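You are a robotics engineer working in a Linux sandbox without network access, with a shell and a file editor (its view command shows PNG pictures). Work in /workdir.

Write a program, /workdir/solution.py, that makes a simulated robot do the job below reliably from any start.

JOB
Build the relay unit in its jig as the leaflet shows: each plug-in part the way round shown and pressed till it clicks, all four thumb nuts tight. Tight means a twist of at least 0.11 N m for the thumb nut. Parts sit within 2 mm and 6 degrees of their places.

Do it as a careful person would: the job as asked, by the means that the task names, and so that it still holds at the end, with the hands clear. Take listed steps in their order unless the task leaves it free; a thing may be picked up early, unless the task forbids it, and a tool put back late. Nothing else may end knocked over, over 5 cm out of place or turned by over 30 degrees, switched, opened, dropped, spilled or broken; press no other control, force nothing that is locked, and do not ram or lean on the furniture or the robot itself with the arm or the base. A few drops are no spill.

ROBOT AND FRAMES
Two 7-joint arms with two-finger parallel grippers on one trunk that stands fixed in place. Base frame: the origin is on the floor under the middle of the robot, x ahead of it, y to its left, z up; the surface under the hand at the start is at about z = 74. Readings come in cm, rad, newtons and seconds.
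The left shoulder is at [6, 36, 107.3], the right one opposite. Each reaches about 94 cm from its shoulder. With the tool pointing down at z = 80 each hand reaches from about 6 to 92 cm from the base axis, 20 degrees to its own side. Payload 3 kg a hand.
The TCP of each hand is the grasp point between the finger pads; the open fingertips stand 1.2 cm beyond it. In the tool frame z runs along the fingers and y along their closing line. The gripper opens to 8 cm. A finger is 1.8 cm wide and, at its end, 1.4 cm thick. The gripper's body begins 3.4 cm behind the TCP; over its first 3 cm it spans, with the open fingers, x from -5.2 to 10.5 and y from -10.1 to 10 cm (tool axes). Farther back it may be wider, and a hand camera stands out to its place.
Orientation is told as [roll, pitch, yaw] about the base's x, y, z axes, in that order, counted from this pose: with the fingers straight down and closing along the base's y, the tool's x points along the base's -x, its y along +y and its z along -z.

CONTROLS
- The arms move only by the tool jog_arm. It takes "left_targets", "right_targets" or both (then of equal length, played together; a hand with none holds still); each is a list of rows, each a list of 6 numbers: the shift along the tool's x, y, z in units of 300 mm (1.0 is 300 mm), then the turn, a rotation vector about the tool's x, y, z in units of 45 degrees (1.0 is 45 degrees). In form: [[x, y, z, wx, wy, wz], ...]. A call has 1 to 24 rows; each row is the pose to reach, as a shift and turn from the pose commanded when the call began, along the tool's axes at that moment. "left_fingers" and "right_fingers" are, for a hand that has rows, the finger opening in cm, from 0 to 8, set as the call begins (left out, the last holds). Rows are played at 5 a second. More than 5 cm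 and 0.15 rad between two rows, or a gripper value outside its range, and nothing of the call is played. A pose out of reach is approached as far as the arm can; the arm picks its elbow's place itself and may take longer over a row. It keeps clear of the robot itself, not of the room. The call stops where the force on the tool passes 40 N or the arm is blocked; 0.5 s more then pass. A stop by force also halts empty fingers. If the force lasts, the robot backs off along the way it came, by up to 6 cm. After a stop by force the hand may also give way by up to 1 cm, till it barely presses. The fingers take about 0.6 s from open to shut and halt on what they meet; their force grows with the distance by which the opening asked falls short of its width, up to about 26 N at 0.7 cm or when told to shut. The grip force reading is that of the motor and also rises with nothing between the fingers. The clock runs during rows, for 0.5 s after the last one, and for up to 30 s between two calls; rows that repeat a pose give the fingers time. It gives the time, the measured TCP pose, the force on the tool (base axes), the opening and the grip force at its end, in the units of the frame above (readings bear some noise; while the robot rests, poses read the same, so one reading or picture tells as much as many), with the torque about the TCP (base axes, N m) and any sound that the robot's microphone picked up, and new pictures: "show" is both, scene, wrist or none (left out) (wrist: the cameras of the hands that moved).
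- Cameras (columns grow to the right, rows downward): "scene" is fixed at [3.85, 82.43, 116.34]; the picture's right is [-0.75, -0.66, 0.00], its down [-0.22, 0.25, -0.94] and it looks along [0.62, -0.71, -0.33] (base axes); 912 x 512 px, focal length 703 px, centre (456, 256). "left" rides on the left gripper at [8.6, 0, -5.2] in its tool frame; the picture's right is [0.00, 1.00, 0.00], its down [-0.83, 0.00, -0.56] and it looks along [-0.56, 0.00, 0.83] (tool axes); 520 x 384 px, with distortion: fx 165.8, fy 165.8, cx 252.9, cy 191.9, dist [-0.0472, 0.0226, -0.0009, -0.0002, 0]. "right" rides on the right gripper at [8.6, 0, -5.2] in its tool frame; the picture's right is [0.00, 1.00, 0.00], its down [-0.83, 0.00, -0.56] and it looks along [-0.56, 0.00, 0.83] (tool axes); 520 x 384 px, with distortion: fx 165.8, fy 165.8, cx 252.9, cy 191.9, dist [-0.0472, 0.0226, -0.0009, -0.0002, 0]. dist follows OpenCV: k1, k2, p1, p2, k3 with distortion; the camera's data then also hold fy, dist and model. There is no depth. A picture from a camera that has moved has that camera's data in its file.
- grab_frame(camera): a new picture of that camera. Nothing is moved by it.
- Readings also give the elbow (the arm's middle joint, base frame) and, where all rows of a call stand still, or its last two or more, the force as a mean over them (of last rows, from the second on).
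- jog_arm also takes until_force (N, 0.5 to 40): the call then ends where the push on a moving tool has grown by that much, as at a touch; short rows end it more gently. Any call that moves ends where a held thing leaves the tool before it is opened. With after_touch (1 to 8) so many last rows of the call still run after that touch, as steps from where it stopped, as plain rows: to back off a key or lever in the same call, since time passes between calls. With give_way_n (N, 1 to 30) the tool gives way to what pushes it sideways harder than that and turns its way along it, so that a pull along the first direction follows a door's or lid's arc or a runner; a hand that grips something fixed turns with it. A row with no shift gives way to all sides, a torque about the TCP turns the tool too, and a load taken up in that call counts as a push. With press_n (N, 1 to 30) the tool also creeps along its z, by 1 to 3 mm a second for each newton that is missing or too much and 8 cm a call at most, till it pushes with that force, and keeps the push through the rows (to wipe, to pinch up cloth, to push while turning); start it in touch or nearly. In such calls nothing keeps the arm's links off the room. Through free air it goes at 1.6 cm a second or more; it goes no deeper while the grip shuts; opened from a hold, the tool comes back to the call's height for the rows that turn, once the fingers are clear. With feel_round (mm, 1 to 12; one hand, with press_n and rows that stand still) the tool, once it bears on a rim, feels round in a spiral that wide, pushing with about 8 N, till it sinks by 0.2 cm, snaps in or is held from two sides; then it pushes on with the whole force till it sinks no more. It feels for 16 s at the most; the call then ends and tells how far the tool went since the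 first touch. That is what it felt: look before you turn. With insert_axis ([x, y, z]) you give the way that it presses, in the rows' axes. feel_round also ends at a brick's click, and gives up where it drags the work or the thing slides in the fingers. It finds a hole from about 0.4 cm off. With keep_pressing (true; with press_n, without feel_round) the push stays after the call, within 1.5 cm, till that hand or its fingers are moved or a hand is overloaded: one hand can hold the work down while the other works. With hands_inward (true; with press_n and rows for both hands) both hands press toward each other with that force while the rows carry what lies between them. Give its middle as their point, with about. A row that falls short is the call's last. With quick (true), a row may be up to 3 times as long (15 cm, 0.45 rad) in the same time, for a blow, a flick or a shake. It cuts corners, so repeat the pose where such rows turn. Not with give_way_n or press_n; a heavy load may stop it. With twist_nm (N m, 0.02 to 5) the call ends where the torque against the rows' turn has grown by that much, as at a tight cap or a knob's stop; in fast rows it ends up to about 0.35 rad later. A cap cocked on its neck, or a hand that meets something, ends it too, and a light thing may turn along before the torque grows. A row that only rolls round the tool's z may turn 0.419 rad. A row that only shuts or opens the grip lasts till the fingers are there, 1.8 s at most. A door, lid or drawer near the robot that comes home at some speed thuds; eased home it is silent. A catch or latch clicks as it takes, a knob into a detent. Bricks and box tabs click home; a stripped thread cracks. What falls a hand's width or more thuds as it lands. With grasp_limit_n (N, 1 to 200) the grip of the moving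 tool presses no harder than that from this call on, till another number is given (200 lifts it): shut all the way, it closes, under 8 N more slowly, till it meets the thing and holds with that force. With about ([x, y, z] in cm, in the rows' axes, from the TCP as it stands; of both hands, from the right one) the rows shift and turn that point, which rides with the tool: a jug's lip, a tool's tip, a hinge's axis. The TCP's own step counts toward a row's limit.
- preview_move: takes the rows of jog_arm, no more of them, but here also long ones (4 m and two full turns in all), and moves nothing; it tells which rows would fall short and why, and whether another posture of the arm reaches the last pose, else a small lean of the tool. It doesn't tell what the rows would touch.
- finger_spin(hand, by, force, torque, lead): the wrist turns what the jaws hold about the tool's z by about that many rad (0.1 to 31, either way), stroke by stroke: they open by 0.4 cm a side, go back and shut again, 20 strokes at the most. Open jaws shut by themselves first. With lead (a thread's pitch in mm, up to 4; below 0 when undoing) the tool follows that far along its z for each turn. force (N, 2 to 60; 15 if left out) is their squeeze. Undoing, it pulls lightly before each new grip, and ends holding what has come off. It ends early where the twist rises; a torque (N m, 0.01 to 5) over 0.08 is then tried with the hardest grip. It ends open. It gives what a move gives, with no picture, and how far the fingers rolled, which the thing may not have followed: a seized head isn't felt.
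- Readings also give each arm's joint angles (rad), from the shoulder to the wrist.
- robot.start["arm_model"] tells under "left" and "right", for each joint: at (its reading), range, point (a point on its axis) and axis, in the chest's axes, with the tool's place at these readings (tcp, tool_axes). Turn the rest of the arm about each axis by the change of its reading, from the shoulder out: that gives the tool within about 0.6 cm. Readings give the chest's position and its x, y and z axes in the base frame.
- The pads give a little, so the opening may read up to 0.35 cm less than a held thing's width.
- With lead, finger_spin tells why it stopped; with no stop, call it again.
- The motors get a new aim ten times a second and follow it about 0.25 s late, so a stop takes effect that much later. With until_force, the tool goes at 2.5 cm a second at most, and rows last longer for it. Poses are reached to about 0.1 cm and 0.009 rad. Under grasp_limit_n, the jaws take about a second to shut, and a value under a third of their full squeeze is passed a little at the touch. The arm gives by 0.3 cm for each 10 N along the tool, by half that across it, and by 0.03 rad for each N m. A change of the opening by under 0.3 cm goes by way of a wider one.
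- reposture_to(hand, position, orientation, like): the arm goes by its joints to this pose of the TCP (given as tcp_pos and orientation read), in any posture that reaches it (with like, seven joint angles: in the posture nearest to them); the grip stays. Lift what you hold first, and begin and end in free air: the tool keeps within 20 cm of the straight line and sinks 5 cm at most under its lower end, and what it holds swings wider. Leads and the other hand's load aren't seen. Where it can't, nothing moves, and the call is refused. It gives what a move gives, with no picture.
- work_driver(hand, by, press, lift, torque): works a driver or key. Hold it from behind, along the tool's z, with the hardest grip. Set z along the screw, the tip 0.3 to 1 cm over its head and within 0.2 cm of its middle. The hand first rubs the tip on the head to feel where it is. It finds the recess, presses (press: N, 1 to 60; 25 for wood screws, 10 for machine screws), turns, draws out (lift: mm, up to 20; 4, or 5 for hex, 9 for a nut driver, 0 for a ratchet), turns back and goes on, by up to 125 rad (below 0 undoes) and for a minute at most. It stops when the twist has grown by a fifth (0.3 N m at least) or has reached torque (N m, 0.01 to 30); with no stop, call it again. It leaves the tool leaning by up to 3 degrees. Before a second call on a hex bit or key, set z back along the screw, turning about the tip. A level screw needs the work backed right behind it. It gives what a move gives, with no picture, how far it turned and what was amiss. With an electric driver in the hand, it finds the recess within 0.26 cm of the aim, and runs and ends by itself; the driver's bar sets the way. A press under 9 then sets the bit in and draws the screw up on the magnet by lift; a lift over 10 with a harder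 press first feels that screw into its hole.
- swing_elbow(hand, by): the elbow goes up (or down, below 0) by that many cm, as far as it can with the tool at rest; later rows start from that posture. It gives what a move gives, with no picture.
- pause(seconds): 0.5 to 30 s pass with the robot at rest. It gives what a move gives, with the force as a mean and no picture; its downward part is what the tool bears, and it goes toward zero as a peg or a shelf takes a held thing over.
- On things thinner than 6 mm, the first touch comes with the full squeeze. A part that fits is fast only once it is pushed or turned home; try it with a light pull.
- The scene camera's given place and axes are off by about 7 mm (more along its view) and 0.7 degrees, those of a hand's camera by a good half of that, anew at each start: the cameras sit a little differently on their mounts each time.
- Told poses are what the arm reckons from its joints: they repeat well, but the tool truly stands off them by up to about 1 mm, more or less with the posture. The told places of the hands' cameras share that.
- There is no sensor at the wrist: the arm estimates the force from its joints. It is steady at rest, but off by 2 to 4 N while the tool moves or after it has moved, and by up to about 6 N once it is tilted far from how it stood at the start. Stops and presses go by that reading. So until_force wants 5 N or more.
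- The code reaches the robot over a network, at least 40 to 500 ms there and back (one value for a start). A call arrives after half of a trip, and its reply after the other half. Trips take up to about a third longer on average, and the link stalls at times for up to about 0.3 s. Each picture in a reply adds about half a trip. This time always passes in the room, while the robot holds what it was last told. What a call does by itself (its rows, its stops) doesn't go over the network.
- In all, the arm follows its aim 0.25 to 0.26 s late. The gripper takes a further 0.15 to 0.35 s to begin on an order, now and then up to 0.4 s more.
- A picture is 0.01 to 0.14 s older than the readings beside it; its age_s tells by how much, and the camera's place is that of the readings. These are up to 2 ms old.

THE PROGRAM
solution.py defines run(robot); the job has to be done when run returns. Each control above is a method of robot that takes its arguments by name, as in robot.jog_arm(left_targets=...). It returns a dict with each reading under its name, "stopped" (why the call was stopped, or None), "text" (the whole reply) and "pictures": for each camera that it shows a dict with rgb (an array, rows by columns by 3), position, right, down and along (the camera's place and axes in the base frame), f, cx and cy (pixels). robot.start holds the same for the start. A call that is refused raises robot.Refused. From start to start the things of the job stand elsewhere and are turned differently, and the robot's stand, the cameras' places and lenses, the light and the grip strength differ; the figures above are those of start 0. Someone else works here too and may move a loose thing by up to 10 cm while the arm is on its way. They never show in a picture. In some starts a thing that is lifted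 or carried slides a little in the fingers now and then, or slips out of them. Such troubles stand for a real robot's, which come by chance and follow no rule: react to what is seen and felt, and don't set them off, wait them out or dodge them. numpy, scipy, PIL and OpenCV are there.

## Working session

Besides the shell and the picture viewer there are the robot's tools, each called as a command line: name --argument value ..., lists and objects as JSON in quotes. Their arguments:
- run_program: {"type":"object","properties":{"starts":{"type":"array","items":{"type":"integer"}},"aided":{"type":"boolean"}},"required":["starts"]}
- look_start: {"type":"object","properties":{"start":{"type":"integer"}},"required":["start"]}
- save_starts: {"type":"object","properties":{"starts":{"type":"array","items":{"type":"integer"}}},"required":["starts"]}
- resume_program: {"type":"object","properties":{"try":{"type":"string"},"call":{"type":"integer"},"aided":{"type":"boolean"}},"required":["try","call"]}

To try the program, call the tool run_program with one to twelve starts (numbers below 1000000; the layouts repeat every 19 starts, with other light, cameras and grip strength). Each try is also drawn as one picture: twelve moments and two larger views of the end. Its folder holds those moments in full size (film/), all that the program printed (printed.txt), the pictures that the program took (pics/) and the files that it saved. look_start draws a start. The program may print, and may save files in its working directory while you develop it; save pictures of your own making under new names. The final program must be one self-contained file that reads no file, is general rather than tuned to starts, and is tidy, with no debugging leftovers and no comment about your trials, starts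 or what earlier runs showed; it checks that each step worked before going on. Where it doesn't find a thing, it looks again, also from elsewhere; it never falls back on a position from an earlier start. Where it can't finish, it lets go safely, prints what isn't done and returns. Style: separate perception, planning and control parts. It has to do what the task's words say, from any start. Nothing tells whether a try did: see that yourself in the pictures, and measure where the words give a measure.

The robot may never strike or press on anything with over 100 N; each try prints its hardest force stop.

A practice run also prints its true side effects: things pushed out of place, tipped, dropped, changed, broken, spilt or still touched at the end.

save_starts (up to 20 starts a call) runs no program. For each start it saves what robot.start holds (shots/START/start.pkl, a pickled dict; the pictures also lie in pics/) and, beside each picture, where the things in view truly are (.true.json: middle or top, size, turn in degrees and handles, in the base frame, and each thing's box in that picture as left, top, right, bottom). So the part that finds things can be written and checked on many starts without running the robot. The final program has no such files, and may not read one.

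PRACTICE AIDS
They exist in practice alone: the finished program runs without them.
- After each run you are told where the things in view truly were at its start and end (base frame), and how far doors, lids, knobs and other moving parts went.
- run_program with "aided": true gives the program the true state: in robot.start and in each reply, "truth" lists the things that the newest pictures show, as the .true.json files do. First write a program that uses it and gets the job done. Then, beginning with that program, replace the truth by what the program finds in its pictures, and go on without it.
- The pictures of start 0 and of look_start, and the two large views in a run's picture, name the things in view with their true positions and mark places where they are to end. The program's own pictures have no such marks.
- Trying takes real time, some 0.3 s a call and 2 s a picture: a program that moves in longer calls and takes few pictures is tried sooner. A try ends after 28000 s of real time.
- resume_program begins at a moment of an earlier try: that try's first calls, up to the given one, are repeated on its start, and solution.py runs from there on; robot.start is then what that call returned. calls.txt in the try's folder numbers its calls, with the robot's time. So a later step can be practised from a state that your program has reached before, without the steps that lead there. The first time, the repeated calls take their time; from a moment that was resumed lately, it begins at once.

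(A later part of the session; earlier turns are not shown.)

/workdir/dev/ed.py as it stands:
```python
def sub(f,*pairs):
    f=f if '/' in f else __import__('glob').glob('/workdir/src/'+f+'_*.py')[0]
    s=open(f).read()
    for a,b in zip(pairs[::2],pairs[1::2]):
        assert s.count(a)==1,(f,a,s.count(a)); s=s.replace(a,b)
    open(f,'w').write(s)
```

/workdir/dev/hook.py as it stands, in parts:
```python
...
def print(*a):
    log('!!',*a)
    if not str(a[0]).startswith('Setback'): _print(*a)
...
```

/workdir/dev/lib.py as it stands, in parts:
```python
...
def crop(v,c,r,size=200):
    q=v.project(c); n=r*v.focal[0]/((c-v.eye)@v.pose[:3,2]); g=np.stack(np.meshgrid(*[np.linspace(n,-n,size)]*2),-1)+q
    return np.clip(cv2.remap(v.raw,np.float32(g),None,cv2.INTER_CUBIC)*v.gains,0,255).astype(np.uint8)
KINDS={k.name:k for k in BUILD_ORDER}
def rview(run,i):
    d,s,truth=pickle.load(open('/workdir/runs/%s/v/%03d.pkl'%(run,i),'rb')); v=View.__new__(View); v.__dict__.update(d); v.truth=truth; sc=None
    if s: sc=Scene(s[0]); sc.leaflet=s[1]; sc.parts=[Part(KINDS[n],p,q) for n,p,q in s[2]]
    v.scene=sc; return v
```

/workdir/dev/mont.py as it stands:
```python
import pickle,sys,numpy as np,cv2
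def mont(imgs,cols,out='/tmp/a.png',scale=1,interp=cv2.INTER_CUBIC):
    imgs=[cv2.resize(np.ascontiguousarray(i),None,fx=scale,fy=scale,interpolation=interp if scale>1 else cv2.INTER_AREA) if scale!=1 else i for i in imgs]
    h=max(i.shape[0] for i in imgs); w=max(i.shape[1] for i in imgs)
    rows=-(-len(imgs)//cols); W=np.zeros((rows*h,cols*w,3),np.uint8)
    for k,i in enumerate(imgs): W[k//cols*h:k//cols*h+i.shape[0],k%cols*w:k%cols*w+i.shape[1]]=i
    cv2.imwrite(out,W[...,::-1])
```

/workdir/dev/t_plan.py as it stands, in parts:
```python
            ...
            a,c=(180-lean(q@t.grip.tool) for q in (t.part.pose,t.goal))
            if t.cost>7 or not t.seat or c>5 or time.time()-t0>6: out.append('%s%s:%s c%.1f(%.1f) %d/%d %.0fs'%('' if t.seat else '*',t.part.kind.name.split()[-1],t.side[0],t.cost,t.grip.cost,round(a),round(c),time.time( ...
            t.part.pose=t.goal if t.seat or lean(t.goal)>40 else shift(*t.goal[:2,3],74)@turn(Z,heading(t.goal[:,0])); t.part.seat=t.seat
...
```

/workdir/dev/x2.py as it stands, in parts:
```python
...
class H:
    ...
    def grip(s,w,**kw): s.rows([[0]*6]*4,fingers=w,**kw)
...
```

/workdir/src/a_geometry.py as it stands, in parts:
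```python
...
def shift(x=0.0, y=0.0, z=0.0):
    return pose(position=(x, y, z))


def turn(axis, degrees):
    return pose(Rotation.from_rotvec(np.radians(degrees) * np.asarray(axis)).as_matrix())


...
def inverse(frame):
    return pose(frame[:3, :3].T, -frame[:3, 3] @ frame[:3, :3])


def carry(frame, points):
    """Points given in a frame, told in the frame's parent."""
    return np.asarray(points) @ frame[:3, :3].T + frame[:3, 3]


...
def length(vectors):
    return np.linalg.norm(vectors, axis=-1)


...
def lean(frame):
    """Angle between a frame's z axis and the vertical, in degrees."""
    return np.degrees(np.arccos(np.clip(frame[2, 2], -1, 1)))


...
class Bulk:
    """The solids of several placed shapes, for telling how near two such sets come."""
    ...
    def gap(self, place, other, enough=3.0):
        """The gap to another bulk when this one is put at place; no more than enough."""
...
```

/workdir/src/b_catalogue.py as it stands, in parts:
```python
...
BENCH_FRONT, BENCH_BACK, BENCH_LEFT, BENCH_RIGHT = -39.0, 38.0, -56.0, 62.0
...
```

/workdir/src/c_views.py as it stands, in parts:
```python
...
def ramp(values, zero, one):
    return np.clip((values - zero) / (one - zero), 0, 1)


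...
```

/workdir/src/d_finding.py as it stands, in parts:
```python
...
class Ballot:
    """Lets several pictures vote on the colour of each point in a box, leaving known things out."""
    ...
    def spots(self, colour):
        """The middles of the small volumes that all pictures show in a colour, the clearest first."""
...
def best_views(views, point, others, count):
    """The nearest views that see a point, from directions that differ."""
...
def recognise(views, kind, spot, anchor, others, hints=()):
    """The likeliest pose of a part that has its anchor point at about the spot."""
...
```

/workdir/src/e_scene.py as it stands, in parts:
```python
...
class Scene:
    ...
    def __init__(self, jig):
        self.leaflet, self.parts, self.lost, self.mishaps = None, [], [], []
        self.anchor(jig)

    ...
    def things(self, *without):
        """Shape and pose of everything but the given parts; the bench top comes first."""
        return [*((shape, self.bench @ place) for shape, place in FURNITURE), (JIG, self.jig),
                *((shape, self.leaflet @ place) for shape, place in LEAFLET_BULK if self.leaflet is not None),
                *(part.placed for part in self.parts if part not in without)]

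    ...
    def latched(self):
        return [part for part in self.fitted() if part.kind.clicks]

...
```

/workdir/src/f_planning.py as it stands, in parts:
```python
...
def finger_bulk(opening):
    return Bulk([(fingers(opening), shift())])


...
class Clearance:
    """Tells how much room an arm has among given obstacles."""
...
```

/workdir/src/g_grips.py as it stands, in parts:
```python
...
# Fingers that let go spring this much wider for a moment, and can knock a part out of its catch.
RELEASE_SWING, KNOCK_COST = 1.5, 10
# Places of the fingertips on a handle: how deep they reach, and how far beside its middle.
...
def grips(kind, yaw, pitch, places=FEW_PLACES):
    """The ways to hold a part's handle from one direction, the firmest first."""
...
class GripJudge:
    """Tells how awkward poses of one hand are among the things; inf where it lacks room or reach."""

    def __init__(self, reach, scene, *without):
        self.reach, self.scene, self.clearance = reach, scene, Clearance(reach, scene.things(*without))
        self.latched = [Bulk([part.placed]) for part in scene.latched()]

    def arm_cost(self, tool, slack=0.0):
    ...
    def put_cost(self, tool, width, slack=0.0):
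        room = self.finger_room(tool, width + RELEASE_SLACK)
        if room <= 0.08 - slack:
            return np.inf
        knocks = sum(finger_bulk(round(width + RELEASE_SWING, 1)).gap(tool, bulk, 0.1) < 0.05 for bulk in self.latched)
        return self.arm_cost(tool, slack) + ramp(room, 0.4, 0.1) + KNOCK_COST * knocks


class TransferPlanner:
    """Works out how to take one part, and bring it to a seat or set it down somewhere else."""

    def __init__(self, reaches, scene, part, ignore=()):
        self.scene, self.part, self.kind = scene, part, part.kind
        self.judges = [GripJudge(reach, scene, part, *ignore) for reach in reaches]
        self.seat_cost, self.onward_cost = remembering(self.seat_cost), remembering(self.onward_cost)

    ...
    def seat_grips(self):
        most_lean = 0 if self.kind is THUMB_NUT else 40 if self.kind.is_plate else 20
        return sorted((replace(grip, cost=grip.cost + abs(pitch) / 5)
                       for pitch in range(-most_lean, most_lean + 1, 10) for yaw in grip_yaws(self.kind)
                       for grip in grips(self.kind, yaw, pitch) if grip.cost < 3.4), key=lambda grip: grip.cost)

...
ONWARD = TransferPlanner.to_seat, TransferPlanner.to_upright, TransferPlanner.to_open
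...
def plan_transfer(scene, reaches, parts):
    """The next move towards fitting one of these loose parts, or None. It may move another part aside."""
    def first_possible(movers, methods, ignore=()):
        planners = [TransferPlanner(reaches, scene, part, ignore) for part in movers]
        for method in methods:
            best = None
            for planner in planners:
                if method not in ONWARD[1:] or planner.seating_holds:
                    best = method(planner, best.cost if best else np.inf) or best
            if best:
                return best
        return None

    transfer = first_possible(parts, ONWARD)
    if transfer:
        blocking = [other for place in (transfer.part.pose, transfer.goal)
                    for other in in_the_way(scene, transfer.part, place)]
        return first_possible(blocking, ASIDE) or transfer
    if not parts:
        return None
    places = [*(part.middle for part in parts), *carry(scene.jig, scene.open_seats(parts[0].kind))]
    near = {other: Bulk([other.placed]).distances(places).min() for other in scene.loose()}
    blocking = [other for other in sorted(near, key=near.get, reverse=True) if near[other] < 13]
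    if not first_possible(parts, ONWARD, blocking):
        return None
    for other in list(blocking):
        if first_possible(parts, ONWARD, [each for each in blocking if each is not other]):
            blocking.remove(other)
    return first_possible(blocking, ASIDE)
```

```bash
cd /workdir && python3 - <<'E'
import sys; sys.path.insert(0,'dev')
from ed import sub
sub('g',"RELEASE_SWING, KNOCK_COST = 1.5, 10","RELEASE_SWING, KNOCK_COST = 1.5, 6",
"""    def __init__(self, reach, scene, *without):
        self.reach, self.scene, self.clearance = reach, scene, Clearance(reach, scene.things(*without))
        self.latched = [Bulk([part.placed]) for part in scene.latched()]
""","""    def __init__(self, reach, scene, *without, knock_cost=KNOCK_COST):
        self.reach, self.scene, self.clearance = reach, scene, Clearance(reach, scene.things(*without))
        self.latched, self.knock_cost = [Bulk([part.placed]) for part in scene.latched()], knock_cost
""",
"""        knocks = sum(finger_bulk(round(width + RELEASE_SWING, 1)).gap(tool, bulk, 0.1) < 0.05 for bulk in self.latched)
        return self.arm_cost(tool, slack) + ramp(room, 0.4, 0.1) + KNOCK_COST * knocks
""","""        sprung = finger_bulk(round(width + RELEASE_SWING, 1))
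        knocks = sum(self.knock_cost for bulk in self.latched if sprung.gap(tool, bulk, 0.1) < 0.05)
        return self.arm_cost(tool, slack) + ramp(room, 0.4, 0.1) + knocks
""",
"""    def __init__(self, reaches, scene, part, ignore=()):""","""    def __init__(self, reaches, scene, part, ignore=(), knock_cost=KNOCK_COST):""",
"GripJudge(reach, scene, part, *ignore) for","GripJudge(reach, scene, part, *ignore, knock_cost=knock_cost) for",
"for grip in grips(self.kind, yaw, pitch) if grip.cost < 3.4), key=lambda grip: grip.cost)",
"for grip in grips(self.kind, yaw, pitch) if grip.cost < (2.6 if pitch or grip.depth < 1 else 3.4)),\n                      key=lambda grip: grip.cost)",
"""    def first_possible(movers, methods, ignore=()):
        planners = [TransferPlanner(reaches, scene, part, ignore) for part in movers]""",
"""    def first_possible(movers, methods, ignore=(), knock_cost=KNOCK_COST):
        planners = [TransferPlanner(reaches, scene, part, ignore, knock_cost) for part in movers]""",
"    transfer = first_possible(parts, ONWARD)\n","    transfer = first_possible(parts, ONWARD, knock_cost=np.inf) or first_possible(parts, ONWARD)\n")
sub('dev/t_plan.py',"if t.cost>7 or","if t.cost>5.5 or","or time.time()-t0>6:","or time.time()-t0>16:"," %d/%d %.0fs'"," %d/%d'","round(c),time.time()-t0))","round(c)))")
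E
(python3 dev/t_plan.py 0 1 2 3 4 5 6 > /tmp/p1 & python3 dev/t_plan.py 8 9 11 12 13 14 15 17 > /tmp/p2; wait); cat /tmp/p1 /tmp/p2
```

```text
0 20 50s relay:l c4.1(3.2) 10/10 | *relay:r c3.8(2.9) 24/24 | *relay:l c5.2(2.9) 0/0 | *relay:l c7.6(3.9) 33/57 | *fuse:l c1.2(0.9) 0/0 | spacer:l c4.3(2.9) 10/10
1 20 36s *relay:r c2.6(1.5) 0/0 | *converter:l c11.3(7.5) 56/56 | spacer:l c4.4(2.9) 10/10
2 20 27s *relay:l c2.1(1.4) 4/0
3 20 39s *relay:l c8.6(5.8) 48/48 | *fuse:l c1.8(1.8) 0/0 | *converter:l c2.6(1.6) 6/6 | *nut:l c4.2(2.3) 6/6
4 20 50s *relay:l c3.5(2.4) 18/18 | *fuse:r c5.1(2.6) 6/6 | *plug:l c3.6(1.5) 0/0 | *plug:l c7.7(3.4) 33/57 | *nut:r c3.9(2.3) 6/6 | *nut:l c4.1(2.6) 12/12
5 20 43s *relay:l c1.1(0.9) 0/0 | *nut:r c3.6(1.4) 0/0 | *nut:l c7.1(3.8) 45/29
6 20 37s *relay:l c4.0(1.4) 0/0 | *relay:r c8.3(3.8) 51/39
8 20 48s *board:l c5.2(3.9) 30/30 | relay:r c10.6(6.4) 20/20 | *relay:l c3.8(1.7) 0/11 | *relay:r c7.3(3.3) 30/60 | fuse:l c7.6(4.6) 10/10 | *converter:l c1.3(0.9) 0/0 | *nut:r c6.7(5.5) 11/18
9 20 42s *relay:l c4.1(2.9) 24/24 | *relay:l c4.9(2.3) 0/0 | *relay:r c7.8(3.3) 30/60 | *fuse:l c12.2(8.7) 30/60 | *plug:l c3.4(2.1) 18/18
11 20 42s *relay:l c1.3(1.2) 0/0 | *fuse:r c3.1(1.8) 0/0 | *spacer:r c6.3(4.3) 8/8 | *spacer:r c6.4(2.8) 48/42
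12 20 30s board:l c5.8(4.9) 16/20 | *plug:l c3.8(1.8) 0/0 | *plug:r c8.8(4.6) 54/36 | *nut:r c3.9(2.3) 12/12
13 20 39s *board:l c3.6(2.7) 17/18 | *relay:l c6.3(3.3) 18/18 | *fuse:l c4.8(1.8) 0/0 | *fuse:l c12.7(8.7) 30/60 | converter:l c7.1(5.7) 20/20 | spacer:r c4.0(2.9) 10/10 | *nut:r c1.7(1.5) 0/0
14 20 24s 
15 20 44s *relay:l c5.4(2.9) 0/0 | *relay:l c8.6(3.8) 51/39 | *nut:r c7.2(5.1) 13/0
17 20 37s relay:r c6.7(3.2) 0/0 | *converter:l c1.4(0.9) 0/0
```

```bash
cd /workdir && cat src/d_finding.py; cat dev/t_cand.py
```

```text
LIKELY, CERTAIN = 0.5, 0.72


def plan_view(view, frame, width, depth, cell):
    """The picture as seen from above on a frame's x-y plane, and where it has anything to show."""
    x, y = np.meshgrid(spread(width / 2, cell), spread(depth / 2, cell))
    points = carry(frame, np.stack([x, y, 0 * x], -1))
    pixels = view.project(points)
    return view.sample(pixels), view.contains(pixels), points


def mat_gains(view, bench, others, otherwise=None):
    """Gains that give the bench mat its true colour, if enough of it shows."""
    x, y = np.meshgrid(np.arange(MAT_LEFT + 2, MAT_RIGHT - 2), np.arange(BENCH_FRONT, BENCH_BACK - 2))
    points = carry(bench, np.c_[x.ravel(), y.ravel(), np.zeros(x.size)])
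    points = points[length(points - view.eye) < 15 + 1.2 * (view.eye[2] - bench[2, 3])]
    points = points[view.sees(points, others, margin=15)]
    if len(points) < 40:
        return otherwise
    return np.float32(MAT_COLOUR / np.median(view.sample(view.project(points)[None])[0] / view.gains, 0))


def find_jig(views, table):
    """The jig is a bright plate in a dark frame; its studs tell the front from the back."""
    cell, guesses = 0.5, []
    grid = np.stack([*np.meshgrid(spread(13, cell), spread(13, cell)), np.zeros((52, 52))], -1)
    for view in views:
        rgb, _, points = plan_view(view, shift(62, 0, table + BASE_HEIGHT), 90, 110, cell)
        brightness = np.log(rgb.min(2) + 15)
        for yaw in range(-180, 0, 6):
            x, y, _ = np.moveaxis(abs(carry(turn(Z, -yaw), grid)), 2, 0)
            plate = (x < 8.7) & (y < 5.7)
            bars = [(x < 6.3) & (abs(y - 6.7) < 0.5), (y < 3.8) & (abs(x - 9.7) < 0.5)]
            rim = plate & ((x > 7) | (y > 4))
            means = [cv2.filter2D(brightness, -1, np.float32(mask / mask.sum()))
                     for mask in (plate, rim, *bars)]
            score = np.minimum(*means[:2]) - np.maximum(*means[2:])
            best = np.unravel_index(score.argmax(), score.shape)
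            guesses.append((score[best], shift(*points[best] - [cell / 2, cell / 2, 0]) @ turn(Z, yaw)))
    guesses.sort(key=lambda guess: -guess[0])
    level = stiffness_of([2, 2, 0.2], [0.2, 0.2, 10])
    return max((fit_pose([view], JIG, guess @ turn(Z, flip), (6, 4, 3, 2, 1.5), level)
                for _, guess in guesses[:3] for flip in (0, 180) for view in views),
               key=lambda fit: fit.support)


class Ballot:
    """Lets several pictures vote on the colour of each point in a box, leaving known things out."""

    def __init__(self, views, known, frame, low, high):
        axes = [np.arange(start, end, 0.4) for start, end in zip(low, high)]
        self.grid = np.float32(carry(frame, np.stack(np.meshgrid(*axes, indexing='ij'), -1)))
        points, self.voters = self.grid.reshape(-1, 3), []
        for view in views:
            coarse = np.stack(np.meshgrid(*(np.arange(0.5, size, 2) for size in view.size)), -1)
            free, codes = (each.reshape(coarse.shape[:2]) for each in view.trace(view.rays(coarse), known))
            pixels, ranges = view.project(points), length(points - view.eye)
            column, row = np.int16(np.clip(np.rint(pixels), 0, view.size - 1)).T
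            seen = view.contains(pixels) & (ndimage.minimum_filter(free, 2)[row // 2, column // 2] > ranges - 0.6)
            weights = np.float32(20 / np.maximum(ranges[seen], 20))
            self.voters.append((view, codes, seen, row[seen], column[seen], weights))

    def shares(self, colour):
        groups = [('orange', 'yellow', 'brass'), ('black', 'dark'), (colour,)]
        akin = [COLOURS.index(each) for each in ('motley', *next(group for group in groups if colour in group))]
        total, weight = np.zeros(self.grid[..., 0].size), np.full(self.grid[..., 0].size, 0.7)
        for view, codes, seen, row, column, weights in self.voters:
            alike = np.float32(view.likeness[..., COLOURS.index(colour)])[row, column]
            accounted = ndimage.maximum_filter(np.isin(codes, akin), 3)[row // 2, column // 2]
            counts = weights * (1 - accounted * ramp(alike, 0, 0.3))
            total[seen] += alike * counts
            weight[seen] += counts
        return (total / weight).reshape(self.grid.shape[:3])

    def spots(self, colour):
        """The middles of the small volumes that all pictures show in a colour, the clearest first."""
        share = self.shares(colour)
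        contrast = ndimage.gaussian_filter(share, 0.7) - 0.7 * ndimage.uniform_filter(share, (15, 15, 1))
        while contrast.max() > 0.12:
            peak = np.unravel_index(contrast.argmax(), contrast.shape)
            around = tuple(slice(max(index - 12, 0), index + 13) for index in peak[:2])
            excess = np.maximum(share[around] - 0.65 * share[peak], 0)
            blobs, _ = ndimage.label(excess > 0)
            excess *= blobs == blobs[peak[0] - around[0].start, peak[1] - around[1].start, peak[2]]
            spot = np.average(self.grid[around].reshape(-1, 3), 0, excess.ravel())
            for centre in (spot, self.grid[peak]):
                contrast[length(self.grid[:, :, 0, :2] - centre[:2]) < 1.7] = 0
            yield spot


class Patches:
    """The pixels round a spot in several pictures, for judging poses of a shape by colour."""

    def __init__(self, views, centre, radius, others):
        self.patches = []
        for view in views:
            distance = length(centre - view.eye)
            ball = view.project(centre + radius * unit(np.array(list(itertools.product((-1, 0, 1), repeat=3)))))
            low, high = np.maximum(ball.min(0), 0), np.minimum(ball.max(0), view.size)
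            stride = max(1, int(np.sqrt(abs(np.prod(high - low)) / 900)))
            pixels = np.stack(np.meshgrid(*(np.arange(int(a), b, stride) for a, b in zip(low, high))), -1)
            pixels = pixels[view.contains(pixels)].astype(int)
            if len(pixels):
                rays = view.rays(pixels)
                ranges, codes = view.trace(rays, others)
                alike = np.float32(view.likeness[pixels[:, 1], pixels[:, 0]])
                rival = np.maximum(alike[np.arange(len(codes)), codes], 0.5)
                area = (stride * distance / view.focal[0]) ** 2
                self.patches.append((view.eye, rays, ranges, (alike - 0.5 * (0.4 + rival)[:, None]) * area, area))

    def judge(self, shape, place, support=0.0):
        """A sighting whose gain is the area (square cm) that speaks for the pose less that against it."""
        gain = whole = 0.0
        for eye, rays, ranges, gains, area in self.patches:
            eye, rays = carry(inverse(place), eye), rays @ place[:3, :3]
            reach, solids = shape.cast(eye, rays)
            shown = np.flatnonzero(reach < np.minimum(ranges + 0.5, 1e3))
            codes = colour_codes(shape)[solids[shown]]
            if BLACK in codes:
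                is_lit = shape.normals(eye + rays[shown] * reach[shown, None], solids[shown]) @ place[2, :3] > 0.7
                codes[is_lit & (codes == BLACK)] = DARK
            telling = codes < COLOURS.index('hole')
            gain += gains[shown[telling], codes[telling]].sum()
            whole += area * telling.sum()
        return Sighting(place, gain, whole, support)


def best_views(views, point, others, count):
    """The nearest views that see a point, from directions that differ."""
    probes = point + 0.5 * np.vstack([np.eye(3), -X, -Y])
    merits = {view: view.sees(probes, others, 8).mean() / length(point - view.eye) ** 2 for view in views}
    chosen = []
    while len(chosen) < count and merits and max(merits.values()) > 0:
        chosen.append(max(merits, key=merits.get))
        del merits[chosen[-1]]
        for view in merits:
            merits[view] *= min(1, 0.3 + length(unit(view.eye - point) - unit(chosen[-1].eye - point)))
    return chosen


def height_under(point, others):
    """The height of the first surface under a point."""
    return point[2] - min(shape.cast(carry(inverse(place), point), -place[None, 2, :3])[0][0]
                          for shape, place in others)


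def resting_turns(kind):
    """The ways that a part can lie on a level surface: a list for each side, upright first."""
    sides = [turn(X, 0), turn(X, 90), turn(X, 180), turn(Y, 90), turn(X, -90), turn(Y, -90)]
    count = 1 if kind.is_plate else 3 - (0 in kind.symmetries) if kind.is_round else 6 - 2 * len(kind.symmetries)
    return [[turn(Z, yaw) @ side for yaw in range(0, 1 if kind.is_round and abs(side[2, 2]) > 0.5 else 360, 15)]
            for side in sides[:count]]


def mark_contrast(views, kind, place, others):
    """How much lighter the marks on a part's top are than their places after a half turn."""
    total, weight = 0.0, 1e-9
    for view in views if kind.marks else ():
        points = np.stack([carry(place @ turn(Z, spin), kind.marks) for spin in (0, 180)])
        seen = view.sees(points[0] + 0.1 * Z, others) & view.sees(points[1] + 0.1 * Z, others)
        lightness = np.log(view.sample(view.project(points)).min(2) + 10)
        towards = view.eye - points[0, 0]
        trust = ramp(unit(towards) @ place[:3, 2], 0.25, 0.7) / length(towards) ** 2
        total, weight = total + trust * (lightness[0] - lightness[1])[seen].sum(), weight + trust * seen.sum()
    return total / weight


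def half_turns(kind, place):
    """The poses that differ from one by a half turn of the part's body."""
    body = kind.shape.solids[0].centre * [0, 0, 1]
    axes = [2] if kind.is_plate else [axis for axis in range(3) if axis not in kind.symmetries]
    return [place @ turn_about(body, np.eye(3)[axis], 180) for axis in (axes[:1] if kind.symmetries else axes)]


def look_alikes(kind, place):
    """The poses in which a part fills about the same box."""
    size = kind.shape.high - kind.shape.low
    rotations = [] if kind.is_round else Rotation.create_group('O').as_matrix()
    return [place @ shift(*kind.shape.middle) @ pose(rotation) @ shift(*-kind.shape.middle)
            for rotation in rotations if np.allclose(abs(rotation @ size), size, atol=0.2)]


@dataclass(eq=False)
class Sighting:
    """A part's pose, how well the pictures' colours and edges bear it out, and how well it rests."""
    pose: np.ndarray
    gain: float
    area: float
    support: float = 0.0
    footing: float = 1.0

    @property
    def quality(self):
        return (self.support + 2 * min(self.gain / max(self.area, 1) - 0.15, 0)) * self.footing ** 0.35

    @property
    def merit(self):
        return max(self.gain, 0) * (0.1 + self.support) * self.footing * (1.15 if lean(self.pose) < 30 else 1)


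def can_bear(solid):
    """Whether a solid stops a part: pins pass through holes, and motley boxes only mark room to keep out of."""
    return solid.half[:2].max() > 0.3 and solid.colour != 'motley'


def footing(bulk, place, ground):
    """How credible a pose is: 1 where it rests on the ground, less where afloat or sunk into it."""
    if ground.distances(carry(place, [(bulk.low + bulk.high) / 2])).min() < 0.05:
        return 0.0
    if all(bulk.gap(shift(*0.2 * (Z + aside)) @ place, ground, 0.1) < -0.03 for aside in (0, X, -X, Y, -Y)):
        return 0.4
    return 0.75 if bulk.gap(place, ground, 0.4) > 0.25 else 1.0


def strongest(sightings, count):
    return sorted(sightings, key=lambda each: -each.gain)[:count]


def likeliest(*sightings):
    """The sighting with most merit; the first one wins a near tie."""
    return max(sightings, key=lambda each: each.merit * (1.05 if each is sightings[0] else 1))


def climb(patches, shape, guess):
    """Slides and turns a guess on the level while that makes its colours fit better."""
    best, size = patches.judge(shape, guess), 1.0
    while size > 0.3:
        middle = carry(best.pose, shape.middle)
        moves = [move for step in (-size, size)
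                 for move in (shift(x=0.45 * step), shift(y=0.45 * step), turn_about(middle, Z, 8 * step))]
        better = max([best, *(patches.judge(shape, move @ best.pose) for move in moves)], key=lambda each: each.gain)
        best, size = better, size * (0.5 if better is best else 0.9)
    return best


def settle(views, kind, guess, others):
    """Refines the pose of a resting part, and lays it level where the pictures allow that."""
    loose = stiffness_of([1, 1, 0.3], [10, 10, 20], guess[:3, :3].T)
    free = fit_pose(views, kind.shape, guess, (8, 6, 4, 2.5, 1.5) if kind.is_plate else (5, 3, 2, 1.5), loose, others)
    level = levelled(free.pose, kind.shape.middle)
    if free.support < 0.4 or separation(level, free.pose)[1] > (1.2 if kind.is_plate else 13):
        return free
    gap = carry(level, kind.shape.corners)[:, 2].min() - height_under(carry(level, kind.shape.middle), others)
    level[2, 3] -= gap if abs(gap) < 0.25 else 0
    firm = stiffness_of([1, 1, 0.06], [0.2, 0.2, 20], level[:3, :3].T)
    fit = fit_pose(views, kind.shape, level, (3, 2, 1.5), firm, others)
    return fit if fit.support > free.support - 0.07 else free


def nearest_twin(kind, place, reference):
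    """Of the poses in which a symmetric part looks the same, the one nearest to the reference."""
    twins = [place, *(place @ turn_about(kind.shape.middle, np.eye(3)[axis], 180) for axis in kind.symmetries)]
    if kind.is_round:
        twins = [twin @ turn(Z, heading(reference[:3, 1] @ twin[:3, :3]) - 90) for twin in twins]
    return min(twins, key=lambda twin: separation(twin, reference)[1])


def usual_twin(kind, place):
    """The twin of a pose that is nearest to upright and, if it leans, leans towards its own x."""
    return nearest_twin(kind, place, turn(Z, heading(place[:3, 2] + 1e-6 * X)) @ turn(Y, min(lean(place), 90)))


def recognise(views, kind, spot, anchor, others, hints=()):
    """The likeliest pose of a part that has its anchor point at about the spot."""
    shape, views = kind.shape, best_views(views, spot, others, 4)
    patches = Patches(views, spot, length(shape.corners - anchor).max() + 0.8, others)
    level, bulk = height_under(spot + 0.2 * Z, others), Bulk([(shape, shift())])
    ground = Bulk(others, can_bear)

    def rested(rotation):
        guess = shift(*spot) @ rotation @ shift(*-anchor)
        gap = carry(guess, bulk.points)[:, 2].min() - level
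        return patches.judge(shape, shift(z=-min(gap, 0) if kind.is_plate else -gap) @ guess)

    def refined(guess):
        fit = settle(views, kind, guess, others)
        contrast = mark_contrast(views, kind, fit.pose, others)
        place, support = fit.pose @ turn(Z, 180 * (contrast < 0)), fit.support + 0.1 * ramp(abs(contrast), 0.4, 0.9)
        return replace(patches.judge(shape, place, support), footing=footing(bulk, place, ground))

    guesses = [climb(patches, shape, max(map(rested, side), key=lambda each: each.gain).pose)
               for side in resting_turns(kind)]
    best = likeliest(*map(refined, hints),
                     *(refined(each.pose) if each.gain > -0.05 * each.area else each for each in guesses))
    if 0.25 < best.quality < 0.8 and not kind.is_plate:
        propped = [rested(turn(turn(Z, bearing)[:3, 0], angle) @ pose(each.pose[:3, :3]))
                   for each in strongest(guesses, 3) for bearing in range(0, 360, 45) for angle in (22, 45)]
        best = likeliest(best, *(refined(climb(patches, shape, each.pose).pose) for each in strongest(propped, 3)))
    if best.merit > 0:
        best = likeliest(best, *map(refined, half_turns(kind, best.pose)))
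    if 0 < best.quality < 0.9 and not kind.is_plate:
        best = likeliest(best, *map(refined, look_alikes(kind, best.pose)))
    return replace(best, pose=usual_twin(kind, best.pose))


def find_parts(views, ballot, kind, count, known):
    """Sightings of up to count parts of a kind, besides the known things."""
    sightings = []
    for telltale in (kind.shape.solids[index] for index in kind.telltales):
        taken = Bulk(known)
        spots = (spot for spot in ballot.spots(telltale.colour) if taken.distances(spot[None]).min() > 0.05)
        for spot in itertools.islice(spots, count + 6):
            if sum(each.quality > CERTAIN for each in sightings) >= count:
                break
            sighting = recognise(views, kind, spot, telltale.centre, known)
            middle = carry(sighting.pose, kind.shape.middle)
            if sighting.quality > LIKELY and taken.distances(middle[None]).min() > 0.2:
                same = [each for each in sightings if length(carry(each.pose, kind.shape.middle) - middle) < 1.1]
                sightings = [*(each for each in sightings if each not in same),
                             max([sighting, *same], key=lambda each: each.quality)]
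    return sorted(sightings, key=lambda each: -each.quality)[:count]


def find_leaflet(views, bench, others):
    """The middle of the foot of the leaflet, which stands somewhere behind the jig."""
    upright = stiffness_of([5, 5, 0.1], [0.1, 0.1, 10], (bench @ LEAFLET_TILT)[:3, :3].T)
    fits = [fit_pose(views, LEAFLET, bench @ shift(x, y) @ LEAFLET_TILT, (12, 8, 4, 2), upright, others)
            for x in range(-5, 20, 4) for y in (14, 17, 20)]
    return max(fits, key=lambda fit: fit.support).pose @ inverse(LEAFLET_TILT)


def fit_in_hand(view, kind, held, others):
    """Where a held part sits in the tool frame. It may have slid down between the pads."""
    place = view.tool @ held
    patches = Patches([view], carry(place, kind.shape.middle) - 0.6 * Z, kind.shape.radius + 1, others)

    def fitted(slide, play):
        between_pads = stiffness_of([0.05, 0.08, play], [0.5, 0.6, 0.5], held[:3, :3].T)
        fit = fit_pose([view], kind.shape, shift(z=-slide) @ place, (4, 2.5, 1.5, 1.5), between_pads, others)
        return patches.judge(kind.shape, fit.pose, fit.support)

    def evidence(sighting):
        return sighting.support + (0 if kind.is_plate else sighting.gain / max(sighting.area, 0.5))

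    firm = fitted(0, 0.1)
    slid = max((fitted(slide, 0.3) for slide in np.arange(-0.3, 1.3, 0.3)), key=evidence)
    best = slid if evidence(slid) > evidence(firm) + 0.1 else firm
    return Fit(inverse(view.tool) @ best.pose, best.support)
import sys; sys.path.insert(0,'/workdir/dev')
import lib
from cases import *
ims=[]
for a in sys.argv[1:]:
    run,i=a.split(':'); c=next(c for c in cases(run+'/..'*0) if c['run']==run and c['ids'][0]==int(i))
    S=[]; lib.replace=lambda s,**k:(S.append(replace(s,**k)),S[-1])[1]
    vs,sc,p,t,s=redo(c); print(a,t and (t['centre'],t['tilt'])); seen=[]
    for e in sorted(S,key=lambda e:-e.merit):
        if len(seen)<4 and not any(length((e.pose-o)[:3,3])<.2 for o in seen):
            seen.append(e.pose); print('  ',carry(e.pose,p.kind.shape.middle).round(2),'L%d h%d'%(lean(e.pose),heading(e.pose[:3,2])),'gain %.1f/%.1f s%.2f f%.2f m%.2f'%(e.gain,e.area,e.support,e.footing,e.merit))
    for P in seen[:2]: row=[tile(v,p.kind,P,160,2.8) for v in vs]; ims+=row+[0*row[0]]*(4-len(row))
mont(ims,8)
```

```bash
cd /workdir && python3 --version; grep -h -o -E "[0-9]  +[a-z][a-z, ]+ *$|(snap|pop|click|thud|crack|clack|tick|knock)[a-z, ]*" runs/0{17,18,19,20}_*/log.txt | sed -E 's/^[0-9] +//; s/ +$//' | sort | uniq -c | sort -rn | head -14; for d in runs/0{19,20}_*; do echo -n "$(grep -o snap $d/log.txt | wc -l)-$(grep -o pop $d/log.txt | wc -l) "; done; echo; sed -n 1,95p src/c_views.py; cat dev/show.py; grep discover runs/020_start34/log.txt | cut -c1-150
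```

```text
Python 3.13.15
    142 snap
     53 snap  the left tool went since the first touch
     25 snap  the right tool went since the first touch
     20 thud
      7 pop
      1 pop, pop
10-2 10-1 7-0 10-0 10-0 0-0 10-1 10-0 10-3 6-0 10-0 10-1 10-0 10-0 10-0 10-0 


# =============================================================================================
# Perception
# =============================================================================================

MAT_COLOUR = np.array([101.0, 119.0, 133.0])
HUES = {'orange': (24, 10, 0.33), 'red': (0, 12, 0.35), 'yellow': (48, 10, 0.38),
        'brass': (52, 19, 0.25), 'green': (133, 24, 0.22), 'purple': (264, 22, 0.25),
        'blue': (216, 11, 0.48)}
COLOURS = [*HUES, 'black', 'dark', 'white', 'grey', 'hole', 'mark', 'motley', 'any']
BLACK, DARK = COLOURS.index('black'), COLOURS.index('dark')


def ramp(values, zero, one):
    return np.clip((values - zero) / (one - zero), 0, 1)


def likeness(rgb):
    """How much each balanced pixel looks like each of COLOURS, from 0 to 1."""
    hue, saturation, value = np.moveaxis(cv2.cvtColor(rgb, cv2.COLOR_RGB2HSV), 2, 0)
    chroma = saturation * value
    layers = [ramp(abs(wrapped(hue - centre)), 1.5 * width, 0.8 * width)
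              * ramp(saturation, least - 0.08, least + 0.08) * ramp(chroma, 7, 16)
              for centre, width, least in HUES.values()]
    neutral, dull = ramp(saturation, 0.19, 0.1), ramp(chroma, 24, 13)
    layers += [dull * ramp(value, 68, 42), dull * ramp(value, 95, 70), neutral * ramp(value, 62, 105),
               ramp(saturation, 0.3, 0.15) * ramp(value, 25, 50), *[np.full_like(value, 0.45)] * 4]
    return np.stack(layers, 2)


@functools.lru_cache(None)
def colour_codes(shape):
    """The index in COLOURS for each solid of a shape, and last that for a miss."""
    return np.array([COLOURS.index(colour) for colour in [*shape.colours, 'any']])


class View:
    """A picture from a hand's camera, with its lens, its place and the hand that is in the way."""

    def __init__(self, picture, side, opening, offset=np.zeros(3), mount=np.eye(4)):
        axes = np.c_[picture['right'], picture['down'], picture['along']]
        self.told = pose(Rotation.from_matrix(axes).as_matrix(), picture['position'] - offset)
        self.pose, self.tool = self.told @ mount, self.told @ inverse(HAND_CAMERA)
        self.side, self.opening = side, opening
        self.focal = np.array([picture['f'], picture['fy']])
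        self.centre = np.array([picture['cx'], picture['cy']]) - 0.5
        self.distortion = np.array(picture['dist'], float)
        self.raw = np.asarray(picture['rgb'], np.uint8)
        self.size = np.array(self.raw.shape[1::-1])
        self.gains = np.ones(3, np.float32)

    @property
    def eye(self):
        return self.pose[:3, 3]

    def move_by(self, offset):
        self.pose, self.tool = shift(*offset) @ self.pose, shift(*offset) @ self.tool

    @property
    def blockers(self):
        return [(PALM, self.tool), (fingers(round(self.opening, 1)), self.tool)]

    def likeness(self):
        return np.float16(likeness(cv2.GaussianBlur(self.raw * self.gains, (0, 0), 0.5)))

    def project(self, points):
        local = (points - self.eye) @ self.pose[:3, :3]
        depth = np.maximum(local[..., 2], 0.2 * length(local))
        x, y = local[..., 0] / depth, local[..., 1] / depth
        k1, k2, p1, p2, k3 = self.distortion
        square = x * x + y * y
        radial = 1 + square * (k1 + square * (k2 + square * k3))
        bent = [x * radial + 2 * p1 * x * y + p2 * (square + 2 * x * x),
                y * radial + 2 * p2 * x * y + p1 * (square + 2 * y * y)]
        return np.stack(bent, -1) * self.focal + self.centre

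    def rays(self, pixels):
        bent = ((np.asarray(pixels, float) - self.centre) / self.focal).reshape(-1, 1, 2)
        flat = cv2.undistortPointsIter(bent, np.eye(3), self.distortion, None, None,
                                       (cv2.TERM_CRITERIA_COUNT, 20, 0)).reshape(-1, 2)
        return unit(np.c_[flat, np.ones(len(flat))]) @ self.pose[:3, :3].T

    def contains(self, pixels, margin=3):
        return ((pixels > margin) & (pixels < self.size - 1 - margin)).all(-1)

    def sample(self, pixels):
        """Balanced colours at a 2-d array of pixel places."""
        return cv2.remap(self.raw, pixels.astype(np.float32), None, cv2.INTER_LINEAR,
                         borderMode=cv2.BORDER_REPLICATE).astype(np.float32) * self.gains

    def trace(self, rays, others=()):
        """How far each ray gets before the hand or another thing stops it, and that one's colour."""
        ranges, codes = np.full(len(rays), np.inf), np.full(len(rays), COLOURS.index('any'))
"""show.py RUN ids... [z]  (z: zoom on the fingers)"""
import sys; sys.path.insert(0,'/workdir/dev')
from lib import *
run=None; ims=[]; z='z' in sys.argv
for a in sys.argv[1:]:
    if 'start' in a: run=a
    elif a!='z':
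        v=rview(run,int(a)); im=v.raw[::-1,::-1]
        im=cv2.resize(im[60:220,170:360],None,fx=2.4,fy=2.4,interpolation=cv2.INTER_CUBIC) if z else im.copy()
        cv2.putText(im,a,(4,16),0,.5,(255,255,0),1); ims.append(im)
mont(ims,min(len(ims),4 if z else 3))
  discover [0, 1, 2, 3, 4, 5, 6, 7, 8, 9, 10, 11, 12, 13, 14] [('main board', [80.5, 20.3, 76.5], 6), ('guard cover', [65.9, -45.4, 75.6], 3), ('relay
  discover [58, 59, 60] [] missing ['power converter']
  discover [61, 62, 63] [('power converter', [61.4, -23.6, 75.7], 94)] missing []
  discover [71, 72, 73] [] missing ['power converter']
  discover [74, 75, 76] [] missing ['power converter']
  discover [77, 78, 79] [] missing ['power converter']
  discover [80, 81, 82] [] missing ['power converter']
  discover [83, 84, 85] [] missing ['power converter']
  discover [86, 87, 88] [] missing ['power converter']
  discover [89, 90, 91, 92, 93, 94, 95] [] missing ['power converter']
  discover [96, 97, 98, 99, 100, 101, 102] [] missing ['power converter']
  discover [103, 104, 105, 106, 107, 108, 109, 110, 111, 112, 113, 114, 115, 116, 117, 118, 119] [('power converter', [97.0, 5.1, 76.0], 127)] missing
  discover [122, 123, 124] [('power converter', [97.9, 0.6, 74.9], 90)] missing []
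  discover [125, 126] [('power converter', [98.0, 5.6, 75.3], 90)] missing []
  discover [129, 130, 131] [] missing ['power converter']
  discover [132, 133, 134] [] missing ['power converter']
  discover [135, 136] [('power converter', [96.9, 5.3, 76.0], 136)] missing []grep: runs/017_*/log.txt: No such file or directory
```

```bash
cd /workdir && cat > /tmp/c34.py <<'E'
import sys; sys.path.insert(0,'/workdir/dev')
from lib import *
run='020_start34'; c=np.array([50.2,19.5,75.8]); K=KINDS['power converter']
V=[rview(run,i) for i in [*range(89,96),*range(103,120)]]; sc=V[0].scene
B=best_views(V,c,sc.things(),6); ims=[np.clip(crop(v,c,5,170)*1.6,0,255).astype(np.uint8) for v in B]; print([v.id for v in B])
for p,ids in (((61.4,-23.6,75.7),(61,62,63)),((97,5.1,76),(122,125,135))): ims+=[np.clip(crop(rview(run,i),np.array(p),5,170)*1.6,0,255).astype(np.uint8) for i in ids]
mont(ims,6)
for vs in (V[:7],V[7:]):
  b=Ballot(vs,sc.things(),sc.bench,np.array([BENCH_LEFT, BENCH_FRONT, 0.3]), np.array([BENCH_RIGHT, BENCH_BACK, 4.2]))
  for i in (0,2):
    t=K.shape.solids[i]; S=list(itertools.islice(b.spots(t.colour),30)); print(t.colour,len(S),[(n,s.round(1)) for n,s in enumerate(S) if length(s-c)<3])
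    for s in S:
        if length(s-c)<3: r=recognise(vs,K,s,t.centre,sc.things()); print('  q%.2f s%.2f %.1f/%.1f f%.2f'%(r.quality,r.support,r.gain,r.area,r.footing),carry(r.pose,K.shape.middle),lean(r.pose))
  P=shift(*c)@turn(Z,-70)@shift(*-K.shape.middle); r=recognise(vs,K,carry(P,K.shape.solids[0].centre),K.shape.solids[0].centre,sc.things(),[P]); print('hint q%.2f s%.2f %.1f/%.1f f%.2f'%(r.quality,r.support,r.gain,r.area,r.footing),carry(r.pose,K.shape.middle),lean(r.pose))
print([t for t in V[0].truth if 'conv' in t['name']], carry(inverse(sc.bench@shift(-26,-4.5)),c))
E
python3 /tmp/c34.py
```

```text
[109, 113, 114, 110, 118, 117]
black 30 []
white 30 [(25, array([51. , 19.9, 77. ]))]
  q0.93 s0.93 19.7/66.4 f1.00 [50.311 19.584 75.756] 0.022035355589178185
hint q0.92 s0.92 20.2/68.2 f1.00 [50.31  19.583 75.755] 0.01801698992051797
black 30 []
white 30 []
hint q0.93 s0.93 11.7/40.5 f1.00 [50.304 19.559 75.758] 0.022375278542993923
[{'name': 'power converter', 'centre': [50.2, 19.5, 75.8], 'size': [1.6, 2.7, 2.6], 'yaw': -70.0, 'tilt': 0, 'foot_top_z': [74.5, 77.1]}] [ 0.562 -5.69   1.774]
```

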